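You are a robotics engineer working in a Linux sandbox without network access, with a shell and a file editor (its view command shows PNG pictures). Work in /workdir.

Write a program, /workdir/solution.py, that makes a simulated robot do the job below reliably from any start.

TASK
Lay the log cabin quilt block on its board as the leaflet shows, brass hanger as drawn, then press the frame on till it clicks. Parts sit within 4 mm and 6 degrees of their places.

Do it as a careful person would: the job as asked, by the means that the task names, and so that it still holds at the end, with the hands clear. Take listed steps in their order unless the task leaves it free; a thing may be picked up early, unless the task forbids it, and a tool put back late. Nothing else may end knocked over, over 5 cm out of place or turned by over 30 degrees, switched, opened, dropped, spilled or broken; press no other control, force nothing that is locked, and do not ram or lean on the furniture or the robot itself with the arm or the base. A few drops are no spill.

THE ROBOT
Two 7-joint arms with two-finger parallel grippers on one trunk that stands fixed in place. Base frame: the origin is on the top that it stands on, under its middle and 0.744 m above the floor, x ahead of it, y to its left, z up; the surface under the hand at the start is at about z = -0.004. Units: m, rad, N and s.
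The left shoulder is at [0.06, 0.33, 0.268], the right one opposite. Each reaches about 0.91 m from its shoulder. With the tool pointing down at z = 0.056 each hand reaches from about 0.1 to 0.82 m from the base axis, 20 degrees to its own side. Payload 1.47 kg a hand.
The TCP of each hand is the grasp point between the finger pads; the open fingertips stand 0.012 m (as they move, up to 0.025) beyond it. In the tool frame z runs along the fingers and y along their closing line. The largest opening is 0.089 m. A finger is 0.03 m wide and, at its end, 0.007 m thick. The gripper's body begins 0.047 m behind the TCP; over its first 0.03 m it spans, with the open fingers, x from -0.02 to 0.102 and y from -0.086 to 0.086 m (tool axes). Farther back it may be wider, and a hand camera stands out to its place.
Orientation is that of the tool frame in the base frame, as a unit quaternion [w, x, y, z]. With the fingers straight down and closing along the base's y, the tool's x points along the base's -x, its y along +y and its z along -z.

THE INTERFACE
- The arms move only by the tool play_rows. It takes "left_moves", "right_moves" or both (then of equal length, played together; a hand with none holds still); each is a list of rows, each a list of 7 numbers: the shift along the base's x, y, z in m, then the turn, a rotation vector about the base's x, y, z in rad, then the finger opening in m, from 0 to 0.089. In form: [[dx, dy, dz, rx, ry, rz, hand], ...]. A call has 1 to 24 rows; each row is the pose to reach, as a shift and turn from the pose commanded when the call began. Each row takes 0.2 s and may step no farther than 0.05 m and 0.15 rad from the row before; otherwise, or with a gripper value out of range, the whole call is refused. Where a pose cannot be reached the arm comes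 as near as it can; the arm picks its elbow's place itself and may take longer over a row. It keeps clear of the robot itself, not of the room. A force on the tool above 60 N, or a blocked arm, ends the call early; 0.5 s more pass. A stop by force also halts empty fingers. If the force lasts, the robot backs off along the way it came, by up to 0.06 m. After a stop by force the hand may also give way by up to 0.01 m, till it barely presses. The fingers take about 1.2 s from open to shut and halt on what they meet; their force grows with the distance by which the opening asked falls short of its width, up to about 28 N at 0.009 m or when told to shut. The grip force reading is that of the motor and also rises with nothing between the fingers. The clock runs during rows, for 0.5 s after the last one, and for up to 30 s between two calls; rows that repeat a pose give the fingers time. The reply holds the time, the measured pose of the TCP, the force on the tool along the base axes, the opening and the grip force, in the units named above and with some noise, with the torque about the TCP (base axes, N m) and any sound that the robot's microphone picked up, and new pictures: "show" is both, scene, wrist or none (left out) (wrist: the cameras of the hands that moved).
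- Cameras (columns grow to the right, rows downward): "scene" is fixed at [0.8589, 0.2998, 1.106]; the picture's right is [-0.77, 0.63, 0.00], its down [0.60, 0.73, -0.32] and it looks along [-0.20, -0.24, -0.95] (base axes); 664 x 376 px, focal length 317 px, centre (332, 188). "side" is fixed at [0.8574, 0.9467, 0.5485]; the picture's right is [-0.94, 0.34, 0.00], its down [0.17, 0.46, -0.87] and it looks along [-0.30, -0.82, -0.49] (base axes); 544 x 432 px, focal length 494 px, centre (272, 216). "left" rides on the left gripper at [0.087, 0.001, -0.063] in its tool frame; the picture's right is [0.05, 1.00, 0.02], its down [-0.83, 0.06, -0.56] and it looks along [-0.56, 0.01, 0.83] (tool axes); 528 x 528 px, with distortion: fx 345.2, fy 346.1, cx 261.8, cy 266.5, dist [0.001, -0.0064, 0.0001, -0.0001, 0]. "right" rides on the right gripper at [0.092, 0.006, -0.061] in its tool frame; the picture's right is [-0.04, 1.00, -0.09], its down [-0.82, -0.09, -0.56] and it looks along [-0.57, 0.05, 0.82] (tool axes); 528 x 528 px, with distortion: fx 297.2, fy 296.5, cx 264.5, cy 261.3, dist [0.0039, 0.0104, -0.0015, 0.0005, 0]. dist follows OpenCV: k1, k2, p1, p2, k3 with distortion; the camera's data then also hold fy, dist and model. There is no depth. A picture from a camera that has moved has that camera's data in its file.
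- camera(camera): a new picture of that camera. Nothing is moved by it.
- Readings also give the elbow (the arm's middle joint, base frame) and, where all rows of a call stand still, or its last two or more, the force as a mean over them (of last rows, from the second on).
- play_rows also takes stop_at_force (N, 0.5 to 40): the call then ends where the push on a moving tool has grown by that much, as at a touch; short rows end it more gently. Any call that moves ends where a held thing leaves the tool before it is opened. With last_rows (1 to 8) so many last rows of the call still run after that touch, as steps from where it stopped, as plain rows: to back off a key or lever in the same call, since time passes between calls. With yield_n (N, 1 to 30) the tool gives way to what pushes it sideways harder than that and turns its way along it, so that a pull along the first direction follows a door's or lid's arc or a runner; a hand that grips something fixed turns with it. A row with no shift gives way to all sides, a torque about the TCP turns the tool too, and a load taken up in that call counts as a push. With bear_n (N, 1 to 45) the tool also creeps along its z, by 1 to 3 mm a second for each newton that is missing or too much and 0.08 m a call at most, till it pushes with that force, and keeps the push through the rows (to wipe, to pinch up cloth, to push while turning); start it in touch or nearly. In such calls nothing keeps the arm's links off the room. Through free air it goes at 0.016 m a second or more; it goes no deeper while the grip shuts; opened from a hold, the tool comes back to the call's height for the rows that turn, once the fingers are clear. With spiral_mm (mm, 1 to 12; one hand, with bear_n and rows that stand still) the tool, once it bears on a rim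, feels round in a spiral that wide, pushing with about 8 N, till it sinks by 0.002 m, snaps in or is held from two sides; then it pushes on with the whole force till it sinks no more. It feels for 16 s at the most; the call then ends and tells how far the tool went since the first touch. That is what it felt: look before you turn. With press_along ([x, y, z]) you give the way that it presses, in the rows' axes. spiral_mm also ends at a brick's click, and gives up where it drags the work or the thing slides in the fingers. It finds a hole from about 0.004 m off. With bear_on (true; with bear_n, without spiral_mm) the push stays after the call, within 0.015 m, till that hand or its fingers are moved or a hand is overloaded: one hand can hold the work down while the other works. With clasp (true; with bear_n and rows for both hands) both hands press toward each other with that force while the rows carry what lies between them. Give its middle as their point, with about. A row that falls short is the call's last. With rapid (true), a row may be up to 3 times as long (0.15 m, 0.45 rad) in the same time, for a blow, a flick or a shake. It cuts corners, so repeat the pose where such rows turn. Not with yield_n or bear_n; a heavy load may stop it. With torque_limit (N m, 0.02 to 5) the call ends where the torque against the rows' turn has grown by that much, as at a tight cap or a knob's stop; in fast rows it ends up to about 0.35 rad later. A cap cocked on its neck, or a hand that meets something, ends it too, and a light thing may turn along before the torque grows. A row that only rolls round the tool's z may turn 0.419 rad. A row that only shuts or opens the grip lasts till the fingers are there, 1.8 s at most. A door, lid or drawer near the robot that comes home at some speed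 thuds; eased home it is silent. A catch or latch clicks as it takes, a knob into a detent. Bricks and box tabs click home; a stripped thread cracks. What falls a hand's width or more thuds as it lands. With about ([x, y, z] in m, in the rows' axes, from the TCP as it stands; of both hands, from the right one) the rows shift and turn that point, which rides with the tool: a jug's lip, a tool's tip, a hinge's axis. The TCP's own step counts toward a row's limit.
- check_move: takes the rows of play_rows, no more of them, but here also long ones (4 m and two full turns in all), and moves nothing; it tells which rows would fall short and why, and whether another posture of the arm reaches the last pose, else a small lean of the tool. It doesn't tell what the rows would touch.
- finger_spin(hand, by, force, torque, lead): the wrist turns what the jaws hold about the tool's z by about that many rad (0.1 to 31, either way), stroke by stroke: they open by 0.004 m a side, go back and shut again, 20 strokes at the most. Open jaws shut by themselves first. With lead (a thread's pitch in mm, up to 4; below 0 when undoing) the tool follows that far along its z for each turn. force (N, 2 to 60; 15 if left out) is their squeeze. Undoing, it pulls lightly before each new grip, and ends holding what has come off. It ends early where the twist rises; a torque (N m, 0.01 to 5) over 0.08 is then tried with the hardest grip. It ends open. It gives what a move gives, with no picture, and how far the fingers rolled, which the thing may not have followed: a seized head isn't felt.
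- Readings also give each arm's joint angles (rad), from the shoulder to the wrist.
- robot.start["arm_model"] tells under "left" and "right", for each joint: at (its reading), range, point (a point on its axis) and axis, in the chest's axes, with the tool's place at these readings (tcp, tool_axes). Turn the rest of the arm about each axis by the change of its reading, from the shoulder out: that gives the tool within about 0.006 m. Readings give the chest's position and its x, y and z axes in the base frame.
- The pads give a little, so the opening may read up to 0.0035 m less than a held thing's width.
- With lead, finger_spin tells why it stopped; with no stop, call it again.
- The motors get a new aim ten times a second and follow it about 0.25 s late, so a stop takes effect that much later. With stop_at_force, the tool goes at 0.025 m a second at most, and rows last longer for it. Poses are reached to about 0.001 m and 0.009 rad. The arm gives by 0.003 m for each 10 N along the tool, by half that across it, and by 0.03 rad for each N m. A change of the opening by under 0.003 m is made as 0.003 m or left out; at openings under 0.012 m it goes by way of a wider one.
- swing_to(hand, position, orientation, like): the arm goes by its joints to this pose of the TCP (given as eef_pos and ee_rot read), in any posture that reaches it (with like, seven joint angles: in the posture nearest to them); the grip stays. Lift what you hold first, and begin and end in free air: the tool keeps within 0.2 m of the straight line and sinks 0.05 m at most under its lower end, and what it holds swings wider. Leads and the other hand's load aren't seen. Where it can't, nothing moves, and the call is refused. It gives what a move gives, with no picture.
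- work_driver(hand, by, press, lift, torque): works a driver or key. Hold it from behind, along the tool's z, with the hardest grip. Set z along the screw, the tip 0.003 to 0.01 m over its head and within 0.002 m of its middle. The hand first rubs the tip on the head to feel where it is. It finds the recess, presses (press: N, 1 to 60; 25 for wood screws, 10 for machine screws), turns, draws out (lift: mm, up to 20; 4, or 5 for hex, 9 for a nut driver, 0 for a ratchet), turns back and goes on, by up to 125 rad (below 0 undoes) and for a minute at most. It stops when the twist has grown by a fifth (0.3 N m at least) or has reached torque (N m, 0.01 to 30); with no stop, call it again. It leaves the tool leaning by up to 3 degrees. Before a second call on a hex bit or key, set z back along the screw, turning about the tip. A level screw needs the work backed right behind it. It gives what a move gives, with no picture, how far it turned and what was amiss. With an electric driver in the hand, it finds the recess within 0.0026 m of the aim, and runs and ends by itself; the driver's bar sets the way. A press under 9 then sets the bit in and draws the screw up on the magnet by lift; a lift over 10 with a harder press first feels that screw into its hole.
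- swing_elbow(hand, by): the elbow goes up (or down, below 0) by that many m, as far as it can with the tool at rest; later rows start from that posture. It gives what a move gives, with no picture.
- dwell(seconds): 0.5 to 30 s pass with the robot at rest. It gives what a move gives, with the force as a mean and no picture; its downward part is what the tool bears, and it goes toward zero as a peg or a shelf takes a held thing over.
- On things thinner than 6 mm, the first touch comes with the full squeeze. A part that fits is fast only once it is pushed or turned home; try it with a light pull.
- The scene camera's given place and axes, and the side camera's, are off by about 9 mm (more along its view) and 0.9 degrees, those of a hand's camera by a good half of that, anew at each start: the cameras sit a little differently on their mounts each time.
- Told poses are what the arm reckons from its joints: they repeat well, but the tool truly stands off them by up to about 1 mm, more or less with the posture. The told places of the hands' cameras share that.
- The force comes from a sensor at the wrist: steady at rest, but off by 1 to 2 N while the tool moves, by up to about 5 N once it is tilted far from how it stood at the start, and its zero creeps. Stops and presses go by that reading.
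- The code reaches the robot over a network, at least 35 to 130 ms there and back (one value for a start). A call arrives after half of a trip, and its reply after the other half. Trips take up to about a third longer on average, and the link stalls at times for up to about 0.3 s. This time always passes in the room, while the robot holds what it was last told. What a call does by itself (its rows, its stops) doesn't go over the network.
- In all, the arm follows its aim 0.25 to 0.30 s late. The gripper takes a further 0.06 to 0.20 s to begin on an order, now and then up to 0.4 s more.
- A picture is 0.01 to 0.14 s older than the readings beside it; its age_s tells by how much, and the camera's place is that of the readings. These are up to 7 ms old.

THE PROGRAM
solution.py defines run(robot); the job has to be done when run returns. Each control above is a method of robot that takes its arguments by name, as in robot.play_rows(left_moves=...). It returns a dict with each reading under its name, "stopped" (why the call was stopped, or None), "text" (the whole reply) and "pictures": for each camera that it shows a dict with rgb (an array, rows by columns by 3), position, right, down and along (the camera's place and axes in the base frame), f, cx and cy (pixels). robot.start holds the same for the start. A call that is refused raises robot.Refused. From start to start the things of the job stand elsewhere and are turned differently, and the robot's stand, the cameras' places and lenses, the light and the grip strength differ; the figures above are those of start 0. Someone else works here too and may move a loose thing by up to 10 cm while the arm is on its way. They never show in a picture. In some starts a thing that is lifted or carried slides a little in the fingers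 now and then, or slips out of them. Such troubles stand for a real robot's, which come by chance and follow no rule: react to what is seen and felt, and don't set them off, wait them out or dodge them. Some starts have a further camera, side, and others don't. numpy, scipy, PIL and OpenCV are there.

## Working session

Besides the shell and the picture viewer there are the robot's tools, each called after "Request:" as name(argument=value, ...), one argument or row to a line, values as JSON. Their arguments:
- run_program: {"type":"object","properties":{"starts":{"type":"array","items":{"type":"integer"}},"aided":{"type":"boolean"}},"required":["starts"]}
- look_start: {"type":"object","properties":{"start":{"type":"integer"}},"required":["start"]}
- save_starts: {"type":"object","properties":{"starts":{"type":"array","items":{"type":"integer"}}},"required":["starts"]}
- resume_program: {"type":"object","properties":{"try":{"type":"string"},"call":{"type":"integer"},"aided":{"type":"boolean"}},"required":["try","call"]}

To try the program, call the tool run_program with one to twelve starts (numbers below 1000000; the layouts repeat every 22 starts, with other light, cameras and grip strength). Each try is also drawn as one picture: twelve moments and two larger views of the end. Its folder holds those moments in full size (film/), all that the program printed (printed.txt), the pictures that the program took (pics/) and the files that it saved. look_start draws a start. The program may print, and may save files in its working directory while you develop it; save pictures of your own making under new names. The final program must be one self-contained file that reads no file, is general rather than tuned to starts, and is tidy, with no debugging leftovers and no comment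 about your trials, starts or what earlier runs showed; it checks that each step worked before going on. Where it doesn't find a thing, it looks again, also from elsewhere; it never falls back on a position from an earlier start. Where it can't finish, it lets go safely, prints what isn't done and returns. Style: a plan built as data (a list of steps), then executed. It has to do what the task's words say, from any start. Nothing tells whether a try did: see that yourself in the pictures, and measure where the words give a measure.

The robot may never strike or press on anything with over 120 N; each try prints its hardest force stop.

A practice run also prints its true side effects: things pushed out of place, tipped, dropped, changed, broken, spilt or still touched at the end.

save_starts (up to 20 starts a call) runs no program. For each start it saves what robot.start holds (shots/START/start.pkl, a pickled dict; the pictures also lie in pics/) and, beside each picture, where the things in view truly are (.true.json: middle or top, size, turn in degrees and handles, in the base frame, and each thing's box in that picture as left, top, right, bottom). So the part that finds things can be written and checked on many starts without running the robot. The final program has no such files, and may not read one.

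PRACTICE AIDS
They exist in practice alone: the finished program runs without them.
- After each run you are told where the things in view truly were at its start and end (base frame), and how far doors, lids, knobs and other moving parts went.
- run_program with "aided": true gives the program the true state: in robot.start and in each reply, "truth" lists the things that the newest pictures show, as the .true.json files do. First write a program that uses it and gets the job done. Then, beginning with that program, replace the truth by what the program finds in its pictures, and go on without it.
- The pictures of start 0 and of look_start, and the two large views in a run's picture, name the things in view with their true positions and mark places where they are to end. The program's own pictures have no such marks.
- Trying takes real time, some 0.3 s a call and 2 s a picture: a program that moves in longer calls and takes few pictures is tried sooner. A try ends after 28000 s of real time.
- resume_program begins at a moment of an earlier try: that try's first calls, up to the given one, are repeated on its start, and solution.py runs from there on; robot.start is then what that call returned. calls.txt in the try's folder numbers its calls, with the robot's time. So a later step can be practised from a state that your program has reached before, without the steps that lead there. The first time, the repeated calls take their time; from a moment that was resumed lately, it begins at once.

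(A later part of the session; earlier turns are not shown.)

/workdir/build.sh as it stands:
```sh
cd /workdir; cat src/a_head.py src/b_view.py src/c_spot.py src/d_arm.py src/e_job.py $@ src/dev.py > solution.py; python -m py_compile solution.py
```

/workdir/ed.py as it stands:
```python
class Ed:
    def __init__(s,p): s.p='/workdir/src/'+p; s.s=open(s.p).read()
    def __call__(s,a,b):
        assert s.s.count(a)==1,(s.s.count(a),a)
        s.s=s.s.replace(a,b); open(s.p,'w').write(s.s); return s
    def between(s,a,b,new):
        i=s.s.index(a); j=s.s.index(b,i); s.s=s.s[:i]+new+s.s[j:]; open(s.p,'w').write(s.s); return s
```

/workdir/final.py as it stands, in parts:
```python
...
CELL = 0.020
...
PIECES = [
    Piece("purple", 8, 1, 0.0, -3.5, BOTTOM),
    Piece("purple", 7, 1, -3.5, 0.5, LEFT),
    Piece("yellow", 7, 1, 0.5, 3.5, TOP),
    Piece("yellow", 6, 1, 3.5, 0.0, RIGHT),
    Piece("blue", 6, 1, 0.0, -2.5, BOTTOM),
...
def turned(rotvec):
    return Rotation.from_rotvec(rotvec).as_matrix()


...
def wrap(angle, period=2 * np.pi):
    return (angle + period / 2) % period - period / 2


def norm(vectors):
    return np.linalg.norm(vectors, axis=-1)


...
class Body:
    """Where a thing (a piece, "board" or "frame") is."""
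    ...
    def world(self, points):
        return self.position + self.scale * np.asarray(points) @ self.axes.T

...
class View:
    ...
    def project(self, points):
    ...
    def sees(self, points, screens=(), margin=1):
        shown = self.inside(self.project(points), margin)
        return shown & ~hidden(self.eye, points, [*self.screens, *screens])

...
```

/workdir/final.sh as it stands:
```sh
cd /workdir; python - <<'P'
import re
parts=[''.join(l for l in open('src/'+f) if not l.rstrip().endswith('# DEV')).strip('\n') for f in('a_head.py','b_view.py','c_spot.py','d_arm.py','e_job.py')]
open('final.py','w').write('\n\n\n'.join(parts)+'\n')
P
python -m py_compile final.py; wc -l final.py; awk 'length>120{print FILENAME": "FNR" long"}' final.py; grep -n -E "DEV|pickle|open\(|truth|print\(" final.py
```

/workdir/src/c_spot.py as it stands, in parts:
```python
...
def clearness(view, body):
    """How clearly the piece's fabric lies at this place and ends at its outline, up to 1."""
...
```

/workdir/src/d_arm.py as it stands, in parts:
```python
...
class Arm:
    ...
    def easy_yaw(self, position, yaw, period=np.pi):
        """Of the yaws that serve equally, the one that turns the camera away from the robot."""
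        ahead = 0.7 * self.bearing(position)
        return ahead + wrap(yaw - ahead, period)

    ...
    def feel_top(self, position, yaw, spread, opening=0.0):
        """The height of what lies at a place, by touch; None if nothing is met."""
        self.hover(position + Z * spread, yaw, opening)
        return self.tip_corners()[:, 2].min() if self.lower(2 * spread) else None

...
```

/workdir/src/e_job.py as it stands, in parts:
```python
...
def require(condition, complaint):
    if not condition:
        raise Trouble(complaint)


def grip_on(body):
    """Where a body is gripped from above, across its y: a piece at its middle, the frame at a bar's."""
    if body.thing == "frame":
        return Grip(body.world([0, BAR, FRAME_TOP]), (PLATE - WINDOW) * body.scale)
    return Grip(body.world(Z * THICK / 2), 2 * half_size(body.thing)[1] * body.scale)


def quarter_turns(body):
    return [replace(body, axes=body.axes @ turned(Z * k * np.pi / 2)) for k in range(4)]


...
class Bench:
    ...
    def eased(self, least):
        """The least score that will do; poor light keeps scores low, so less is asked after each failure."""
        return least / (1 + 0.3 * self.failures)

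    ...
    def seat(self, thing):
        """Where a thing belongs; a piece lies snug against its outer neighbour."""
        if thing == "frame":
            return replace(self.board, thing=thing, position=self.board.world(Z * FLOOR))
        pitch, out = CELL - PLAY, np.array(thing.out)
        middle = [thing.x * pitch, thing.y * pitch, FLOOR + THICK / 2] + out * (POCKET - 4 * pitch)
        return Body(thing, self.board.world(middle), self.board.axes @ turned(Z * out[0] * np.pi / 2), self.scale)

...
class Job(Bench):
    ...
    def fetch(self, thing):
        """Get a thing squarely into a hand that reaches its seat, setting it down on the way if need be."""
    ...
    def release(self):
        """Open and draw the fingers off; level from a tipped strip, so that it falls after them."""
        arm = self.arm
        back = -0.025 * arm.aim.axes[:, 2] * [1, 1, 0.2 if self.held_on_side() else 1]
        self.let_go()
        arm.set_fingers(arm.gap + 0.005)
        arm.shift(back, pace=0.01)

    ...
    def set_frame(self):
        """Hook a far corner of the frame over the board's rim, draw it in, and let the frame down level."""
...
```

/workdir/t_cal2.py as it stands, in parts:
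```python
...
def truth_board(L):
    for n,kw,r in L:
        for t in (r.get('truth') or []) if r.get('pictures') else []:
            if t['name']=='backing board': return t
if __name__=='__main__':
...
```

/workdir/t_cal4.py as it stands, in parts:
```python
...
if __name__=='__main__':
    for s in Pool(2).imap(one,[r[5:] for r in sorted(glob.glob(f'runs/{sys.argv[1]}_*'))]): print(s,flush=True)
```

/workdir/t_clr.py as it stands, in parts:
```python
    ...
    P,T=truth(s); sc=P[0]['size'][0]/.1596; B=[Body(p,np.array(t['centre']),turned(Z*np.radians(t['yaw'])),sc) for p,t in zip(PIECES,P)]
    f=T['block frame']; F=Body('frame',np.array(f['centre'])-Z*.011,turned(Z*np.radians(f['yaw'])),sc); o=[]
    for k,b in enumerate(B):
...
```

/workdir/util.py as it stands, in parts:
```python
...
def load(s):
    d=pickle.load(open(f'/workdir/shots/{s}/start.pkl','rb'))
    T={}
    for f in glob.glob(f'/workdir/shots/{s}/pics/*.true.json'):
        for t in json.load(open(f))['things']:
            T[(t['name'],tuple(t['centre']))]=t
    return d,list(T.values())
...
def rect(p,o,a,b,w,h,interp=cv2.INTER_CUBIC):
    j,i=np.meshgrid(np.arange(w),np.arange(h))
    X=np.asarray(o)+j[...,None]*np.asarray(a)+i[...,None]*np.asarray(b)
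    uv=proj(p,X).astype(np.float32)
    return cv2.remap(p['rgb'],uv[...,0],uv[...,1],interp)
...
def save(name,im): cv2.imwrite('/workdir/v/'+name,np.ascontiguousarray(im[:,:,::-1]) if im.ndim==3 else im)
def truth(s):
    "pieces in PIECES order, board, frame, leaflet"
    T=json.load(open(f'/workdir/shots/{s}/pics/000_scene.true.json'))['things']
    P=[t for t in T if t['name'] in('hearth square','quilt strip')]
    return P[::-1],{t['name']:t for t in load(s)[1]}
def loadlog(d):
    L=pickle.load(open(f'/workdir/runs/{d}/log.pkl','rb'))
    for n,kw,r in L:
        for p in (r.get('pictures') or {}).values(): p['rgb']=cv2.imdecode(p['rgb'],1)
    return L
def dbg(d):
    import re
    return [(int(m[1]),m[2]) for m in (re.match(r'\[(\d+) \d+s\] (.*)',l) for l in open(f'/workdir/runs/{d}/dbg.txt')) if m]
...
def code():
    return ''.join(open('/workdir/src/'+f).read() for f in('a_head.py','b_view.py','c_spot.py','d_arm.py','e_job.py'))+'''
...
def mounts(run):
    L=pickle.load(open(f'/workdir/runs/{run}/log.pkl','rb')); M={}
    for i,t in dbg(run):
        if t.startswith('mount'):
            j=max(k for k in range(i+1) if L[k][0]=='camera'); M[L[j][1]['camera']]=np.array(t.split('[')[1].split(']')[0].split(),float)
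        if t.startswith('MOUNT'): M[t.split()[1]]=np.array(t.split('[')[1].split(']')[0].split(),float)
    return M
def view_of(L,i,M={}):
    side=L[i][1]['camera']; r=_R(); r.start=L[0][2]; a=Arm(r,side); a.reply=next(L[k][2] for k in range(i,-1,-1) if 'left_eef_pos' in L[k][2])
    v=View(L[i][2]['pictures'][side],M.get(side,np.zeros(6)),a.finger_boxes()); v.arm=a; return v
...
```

View /workdir/v/b.png

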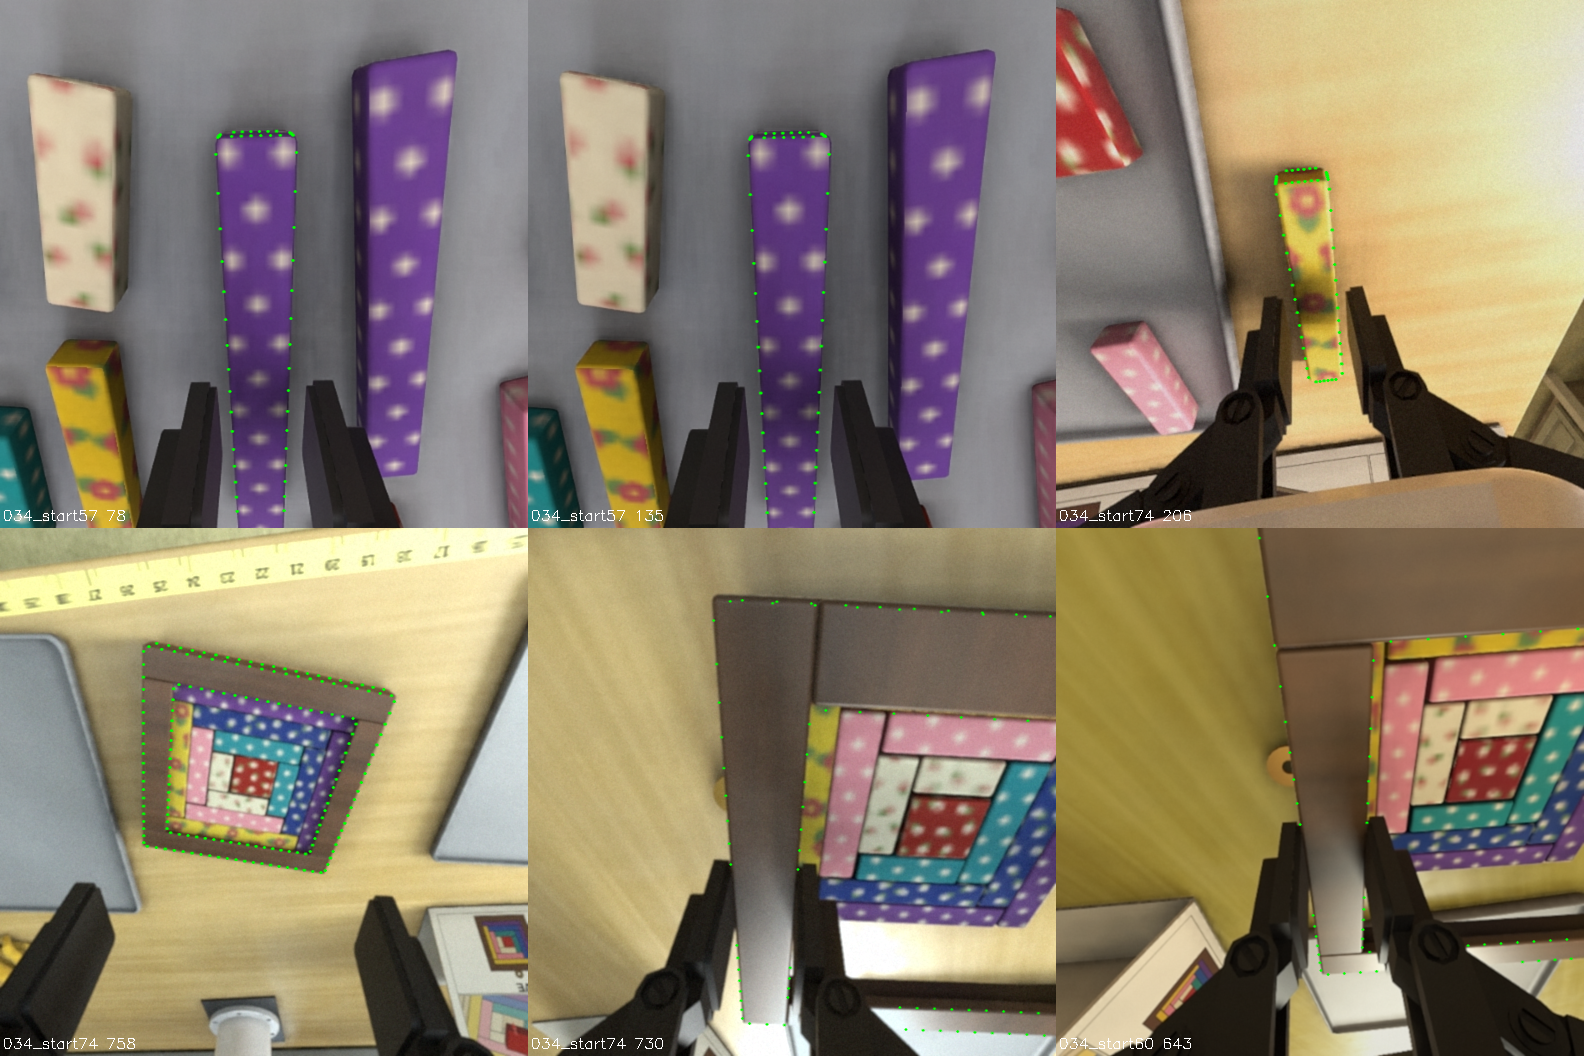

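```bash
cd /workdir && python - <<'E'
from ed import Ed
e=Ed('e_job.py')
e('''    return 4 * share if body.thing == "frame" else share + 2 * clearness(view, body)''','''    clear = body.thing != "frame" and clearness(view, body)
    return share + 2 * clear if clear else 4 * share''')
e('''    def set_frame(self):
        """Hook a far corner of the frame over the board's rim, draw it in, and let the frame down level."""
        print("LAY frame")  # DEV
        self.fetch("frame")
''','''    def set_frame(self):
        print("LAY frame")  # DEV
        if self.going_in != "frame":
            self.fetch("frame")
            self.hook_frame()
            self.going_in = "frame"
            self.release()
        frame = self.see_frame()
        seated = frame and all(map(self.bar_is_down, quarter_turns(frame)))
        self.going_in = None
        require(seated, "it doesn't sit round the rim")

    def hook_frame(self):
        """Hook a far corner of the held frame over the board's rim, draw it in, and let the frame down level."""
''')
e.between('''        self.release()
        for side in quarter_turns(self.see_frame()):''','''        seat = self.seat("frame")
        view = self.arm.look_at''','''
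    def bar_is_down(self, frame):
        point = grip_on(frame).point
        top = self.arm.feel_top(point, self.arm.easy_yaw(point, frame.yaw), 0.02)
        print("   bar", top and round((top - point[2]) * 1e3, 2))  # DEV
        return top is not None and abs(top - point[2]) < 0.004

    def see_frame(self):
        """The frame on the board, at the height of its seat; None if it doesn't show there."""
''')
e('''        require(share > 0.3, "the frame doesn't show on the board")
        return frame
''','''        return frame if share > self.eased(0.3) else None
''')
e('''        frame = self.see_frame()
        spots =''','''        frame = self.see_frame()
        require(frame, "the frame doesn't show on the board")
        spots =''')
e=Ed('c_spot.py')
e('''ends at its outline, up to 1."""''','''ends at its outline: up to 1, and 0 if not in view."""')
E
sh build.sh; sh final.sh; python - <<'E'
from util import *
import json
print(json.load(open('shots/0/pics/000_scene.true.json')).keys())
d=json.load(open('shots/0/pics/000_scene.true.json'))
print({k:v for k,v in d.items() if k!='things'}); print(set(k for t in d['things'] for k in t))
# leaflet, rectified from the best hand picture, beside the end picture
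exec(code())
out=[]
for run in ('034_start53','034_start63'):
    L=loadlog(run); M=mounts(run); Lf=[t for n,kw,r in L if r.get('pictures') for t in r.get('truth') or [] if t['name']=='leaflet'][0]
    y=np.radians(Lf['yaw']); a=np.array([np.cos(y),np.sin(y),0]); n=np.array([np.sin(y),-np.cos(y),0])
    foot=np.array([*Lf['centre'][:2],Lf['foot_top_z'][0]])+n*0.0965; up=-n*np.cos(np.radians(62))+np.array([0,0,np.sin(np.radians(62))]); c=foot+up*.14
    best=None
    for i,(nm,kw,r) in enumerate(L):
        if nm=='camera':
            v=view_of(L,i,M); P=c+np.array([s*a*.19+t*up*.12 for s in np.linspace(-1,1,7) for t in np.linspace(-1,1,5)])
            q=v.sees(P).mean()**3*cv2.contourArea(cv2.convexHull(v.project(P).astype(np.float32)))
            if best is None or q>best[0]: best=q,i,v
    r=.0005; im=rect(best[2].picture,foot-a*.22+up*.3,a*r,-up*r,880,600)
    j=[i for i,x in dbg(run) if x.startswith('   frame')][-1]; v=view_of(L,j,M); ck=pickle.load(open(max(glob.glob(f'runs/{run}/ck*.pkl'),key=lambda f:int(f.split('ck')[-1][:-4])),'rb')); B=Body(*ck['board'])
    out.append(np.hstack([im,rect(v.picture,B.world([-.15,.15,.028]),B.axes[:,0]*r,-B.axes[:,1]*r,600,600)]))
save('b.png',np.vstack(out))
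E
```

```text
1600 final.py
1589:            print(f"Couldn't {step.what} yet: {trouble}")
1598:            print("Not done: " + "; ".join(left.what for left in PLAN[done:]))
1600:    print("The block is laid and the frame has clicked on.")
dict_keys(['time_s', 'things'])
{'time_s': 0.0}
{'centre', 'foot_top_z', 'box', 'yaw', 'tilt', 'name', 'size'}  File "<stdin>", line 45
    e('''ends at its outline, up to 1."""''','''ends at its outline: up to 1, and 0 if not in view."""')
                                             ^
SyntaxError: unterminated triple-quoted string literal (detected at line 45)
```

View /workdir/v/b.png

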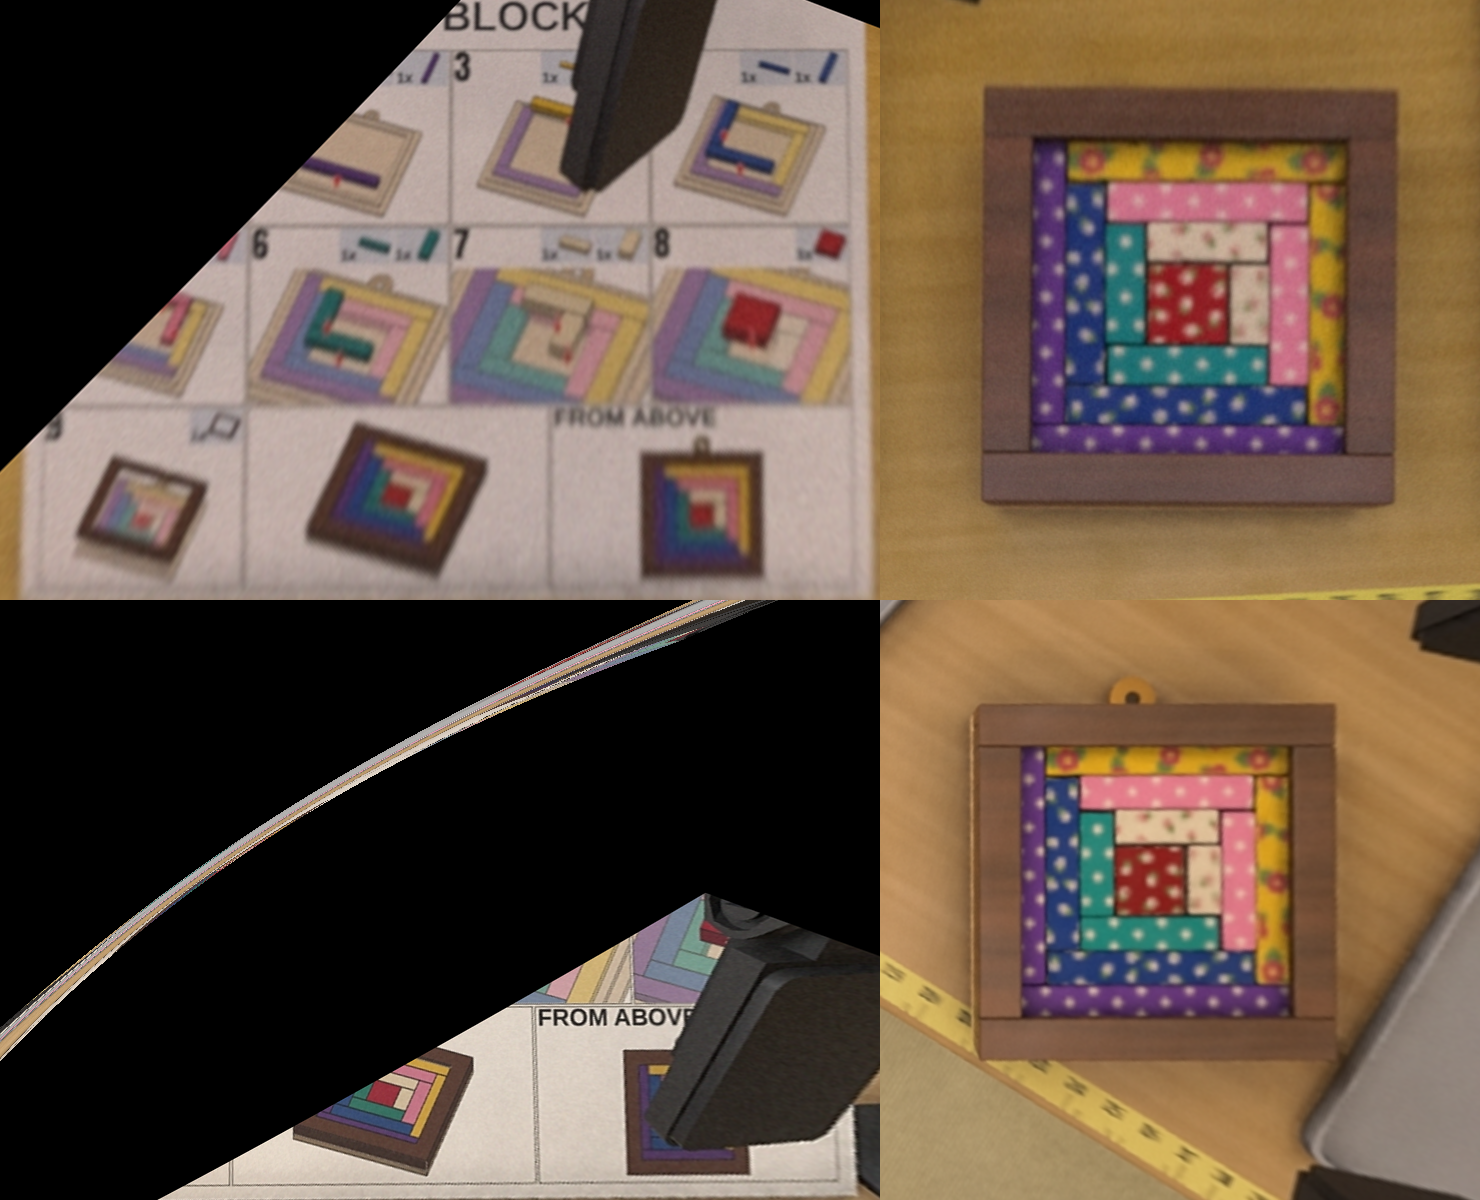

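```bash
cd /workdir && python - <<'E'
from ed import Ed
e=Ed('e_job.py')
e('''    return 4 * share if body.thing == "frame" else share + 2 * clearness(view, body)''','''    clear = 0.0 if body.thing == "frame" else clearness(view, body)
    return share + 2 * clear if clear else 4 * share''')
e('''    def set_frame(self):
        """Hook a far corner of the frame over the board's rim, draw it in, and let the frame down level."""
        print("LAY frame")  # DEV
        self.fetch("frame")
''','''    def set_frame(self):
        print("LAY frame")  # DEV
        if self.going_in != "frame":
            self.fetch("frame")
            self.hook_frame()
            self.going_in = "frame"
            self.release()
        frame = self.see_frame()
        seated = frame and all(map(self.bar_is_down, quarter_turns(frame)))
        self.going_in = None
        require(seated, "it doesn't sit round the rim")

    def hook_frame(self):
        """Hook a far corner of the held frame over the board's rim, draw it in, and let the frame down level."""
''')
e.between('''        self.release()
        for side in quarter_turns(self.see_frame()):''','''        seat = self.seat("frame")
        view = self.arm.look_at''','''
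    def bar_is_down(self, frame):
        point = grip_on(frame).point
        top = self.arm.feel_top(point, self.arm.easy_yaw(point, frame.yaw), 0.02)
        print("   bar", top and round((top - point[2]) * 1e3, 2))  # DEV
        return top is not None and abs(top - point[2]) < 0.004

    def see_frame(self):
        """The frame on the board, at the height of its seat; None if it doesn't show there."""
''')
e('''        require(share > 0.3, "the frame doesn't show on the board")
        return frame
''','''        return frame if share > self.eased(0.3) else None
''')
e('''        frame = self.see_frame()
        spots =''','''        frame = self.see_frame()
        require(frame, "the frame doesn't show on the board")
        spots =''')
Ed('c_spot.py')('ends at its outline, up to 1.','ends at its outline: up to 1, and 0 if not in view.')
E
sh build.sh; sh final.sh; sed -n '/# ---- the frame/,/def withdraw/p' final.py
cat > score.py <<'E'
"score.py RUNGLOB: errors of the pieces against the nominal pattern, from the last truth in aided logs"
from util import *
import sys
exec(code())
for r in sorted(glob.glob(f'runs/{sys.argv[1]}_*')):
    L=pickle.load(open(r+'/log.pkl','rb'))
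    for n,kw,q in L[::-1]:
        T=q.get('truth') or []; P=[t for t in T if t['name'] in('hearth square','quilt strip')][::-1]; F=[t for t in T if t['name']=='block frame']
        if q.get('pictures') and len(P)==13 and F: break
    B=[t for n,kw,q in L if q.get('pictures') for t in q.get('truth') or [] if t['name']=='backing board']; s=B[0]['size'][1]/.224
    yaw=np.radians(B[-1]['yaw']); yaw+=wrap(np.radians(F[0]['yaw'])-yaw,np.pi/2); R=turned(Z*yaw)
    E=np.array([(np.subtract(t['centre'],F[0]['centre'])@R)[:2]-np.array([p.x,p.y])*CELL*s for t,p in zip(P,PIECES)])
    print(r[5:],'max mm',(norm(E).max()*1e3).round(1),'board moved',(norm(np.subtract(B[-1]['centre'],B[0]['centre']))*1e3).round(),B[-1]['yaw']-B[0]['yaw'])
E
python score.py 034
```

```text
1611 final.py
1600:            print(f"Couldn't {step.what} yet: {trouble}")
1609:            print("Not done: " + "; ".join(left.what for left in PLAN[done:]))
1611:    print("The block is laid and the frame has clicked on.")
    # ---- the frame

    def set_frame(self):
        if self.going_in != "frame":
            self.fetch("frame")
            self.hook_frame()
            self.going_in = "frame"
            self.release()
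        frame = self.see_frame()
        seated = frame and all(map(self.bar_is_down, quarter_turns(frame)))
        self.going_in = None
        require(seated, "it doesn't sit round the rim")

    def hook_frame(self):
        """Hook a far corner of the held frame over the board's rim, draw it in, and let the frame down level."""
        arm, yaw = self.arm, self.arm.load.yaw
        rim, dip, slope, drawn_in = (RIM_TOP - FLOOR) * self.scale, 0.005, 0.04, -0.0018

        def over_seat(height, out, tilt=0.0):
            seat = facing(self.seat("frame"), yaw)
            corner = seat.axes @ (X - Y)
            return arm.holding_at(tilted(seat, seat.world(RIM_OUT * (X - Y)), tilt * np.cross(Z, corner),
                                         height * Z + out * corner))

        arm.move(over_seat(CARRY, 0.0), pace=0.02, rest=1)
        view = arm.look()
        frame, share = refine(view, arm.load, IN_GRIP, (5, 2))
        require(share > self.eased(0.5), "it slid in the fingers")
        arm.held = frame.relative_to(arm.pose)
        self.board_lost = sum(shows_fabric(view, self.seat(piece)) for piece in PIECES[-5:]) < 3
        require(not self.board_lost, "the board isn't where it was")
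        for hand in self.arms:
            hand.clicked = False
        arm.move(over_seat(rim + 0.012, STAND_OFF, slope), pace=0.01)
        require(not arm.lower(0.012 + dip), "its corner didn't go over the rim")
        arm.move(over_seat(rim - dip, drawn_in, slope), pace=0.001, stop_at_force=FIRM)
        arm.move(over_seat(rim - dip, drawn_in), over_seat(0.0, drawn_in), pace=0.001, stop_at_force=TOUCH)

    def bar_is_down(self, frame):
        point = grip_on(frame).point
        top = self.arm.feel_top(point, self.arm.easy_yaw(point, frame.yaw), 0.02)
        return top is not None and abs(top - point[2]) < 0.004

    def see_frame(self):
        """The frame on the board, at the height of its seat; None if it doesn't show there."""
        seat = self.seat("frame")
        view = self.arm.look_at(seat.position, self.arm.bearing(seat.position), 0.27, slant=0.5)
        guesses = seat, spot_square(view, "frame", seat.position, 0.12, self.scale)[1]
        frame, share = max((refine(view, search(view, guess, 0.008, 0.04), LEVEL) for guess in guesses),
                           key=lambda fit: fit[1])
        return frame if share > self.eased(0.3) else None

    def press_frame(self):
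        """Press on two opposite sides at once, harder and harder till it clicks."""
        frame = self.see_frame()
        require(frame, "the frame doesn't show on the board")
        spots = [frame.world([x * BAR, y * BAR, FRAME_TOP]) for x, y in product((-1, 0, 1), repeat=2) if x or y]

        def merit(pair):
            spare = min(arm.spare_reach(spot) for arm, spot in zip(self.arms, pair))
            return min(spare, TO_SEAT) + 0.02 * unit(pair[0] - pair[1])[1]

        pair = sorted(zip(spots, spots[::-1]), key=merit, reverse=True)[self.failures % 2]
        for arm, spot, splay in zip(self.arms, pair, (0.2, -0.2)):
            arm.hover(spot + Z * 0.012, heading(pair[0] - pair[1]) - np.pi / 2 + splay, 0.0)
        require(all(arm.lower(0.016) for arm in self.arms), "the frame wasn't felt")
        still = [[0.0] * 7] * 8
        for force in (5, 10, 16, 24, 34, 44):
            reply = self.robot.play_rows(left_moves=still, right_moves=still, bear_n=force)
            for arm in self.arms:
                arm.note(reply)
            if reply["stopped"] or any(arm.clicked for arm in self.arms):
                break
        self.recover()
        require(any(arm.clicked for arm in self.arms), "no click was heard")

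    def withdraw(self):
034_start46 max mm 1.5 board moved 1.0 0.0
034_start49 max mm 1.6 board moved 4.0 2.0
034_start52 max mm 2.0 board moved 5.0 2.0
034_start53 max mm 1.8 board moved 11.0 1.0
034_start54 max mm 2.1 board moved 6.0 3.0
034_start55 max mm 1.7 board moved 0.0 0.0
034_start57 max mm 2.3 board moved 6.0 1.0
034_start60 max mm 2.2 board moved 9.0 1.0
034_start63 max mm 1.6 board moved 9.0 2.0
034_start65 max mm 1.6 board moved 6.0 2.0
034_start68 max mm 1.8 board moved 3.0 1.0
034_start74 max mm 2.0 board moved 3.0 1.0
```

```bash
cd /workdir && cat final.sh && sh final.sh && cp final.py solution.py && wc -l solution.py && grep -n "open(\|pickle\|truth\|DEV" solution.py | head; ls runs | tail -15
```

```text
cd /workdir; python - <<'P'
import re
parts=[''.join(l for l in open('src/'+f) if not l.rstrip().endswith('# DEV')).strip('\n') for f in('a_head.py','b_view.py','c_spot.py','d_arm.py','e_job.py')]
open('final.py','w').write('\n\n\n'.join(parts)+'\n')
P
python -m py_compile final.py; wc -l final.py; awk 'length>120{print FILENAME": "FNR" long"}' final.py; grep -n -E "DEV|pickle|open\(|truth|print\(" final.py
1611 final.py
1600:            print(f"Couldn't {step.what} yet: {trouble}")
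1609:            print("Not done: " + "; ".join(left.what for left in PLAN[done:]))
1611:    print("The block is laid and the frame has clicked on.")
1611 solution.py
033_start50
033_start51
033_start52
034_start46
034_start49
034_start52
034_start53
034_start54
034_start55
034_start57
034_start60
034_start63
034_start65
034_start68
034_start74
```

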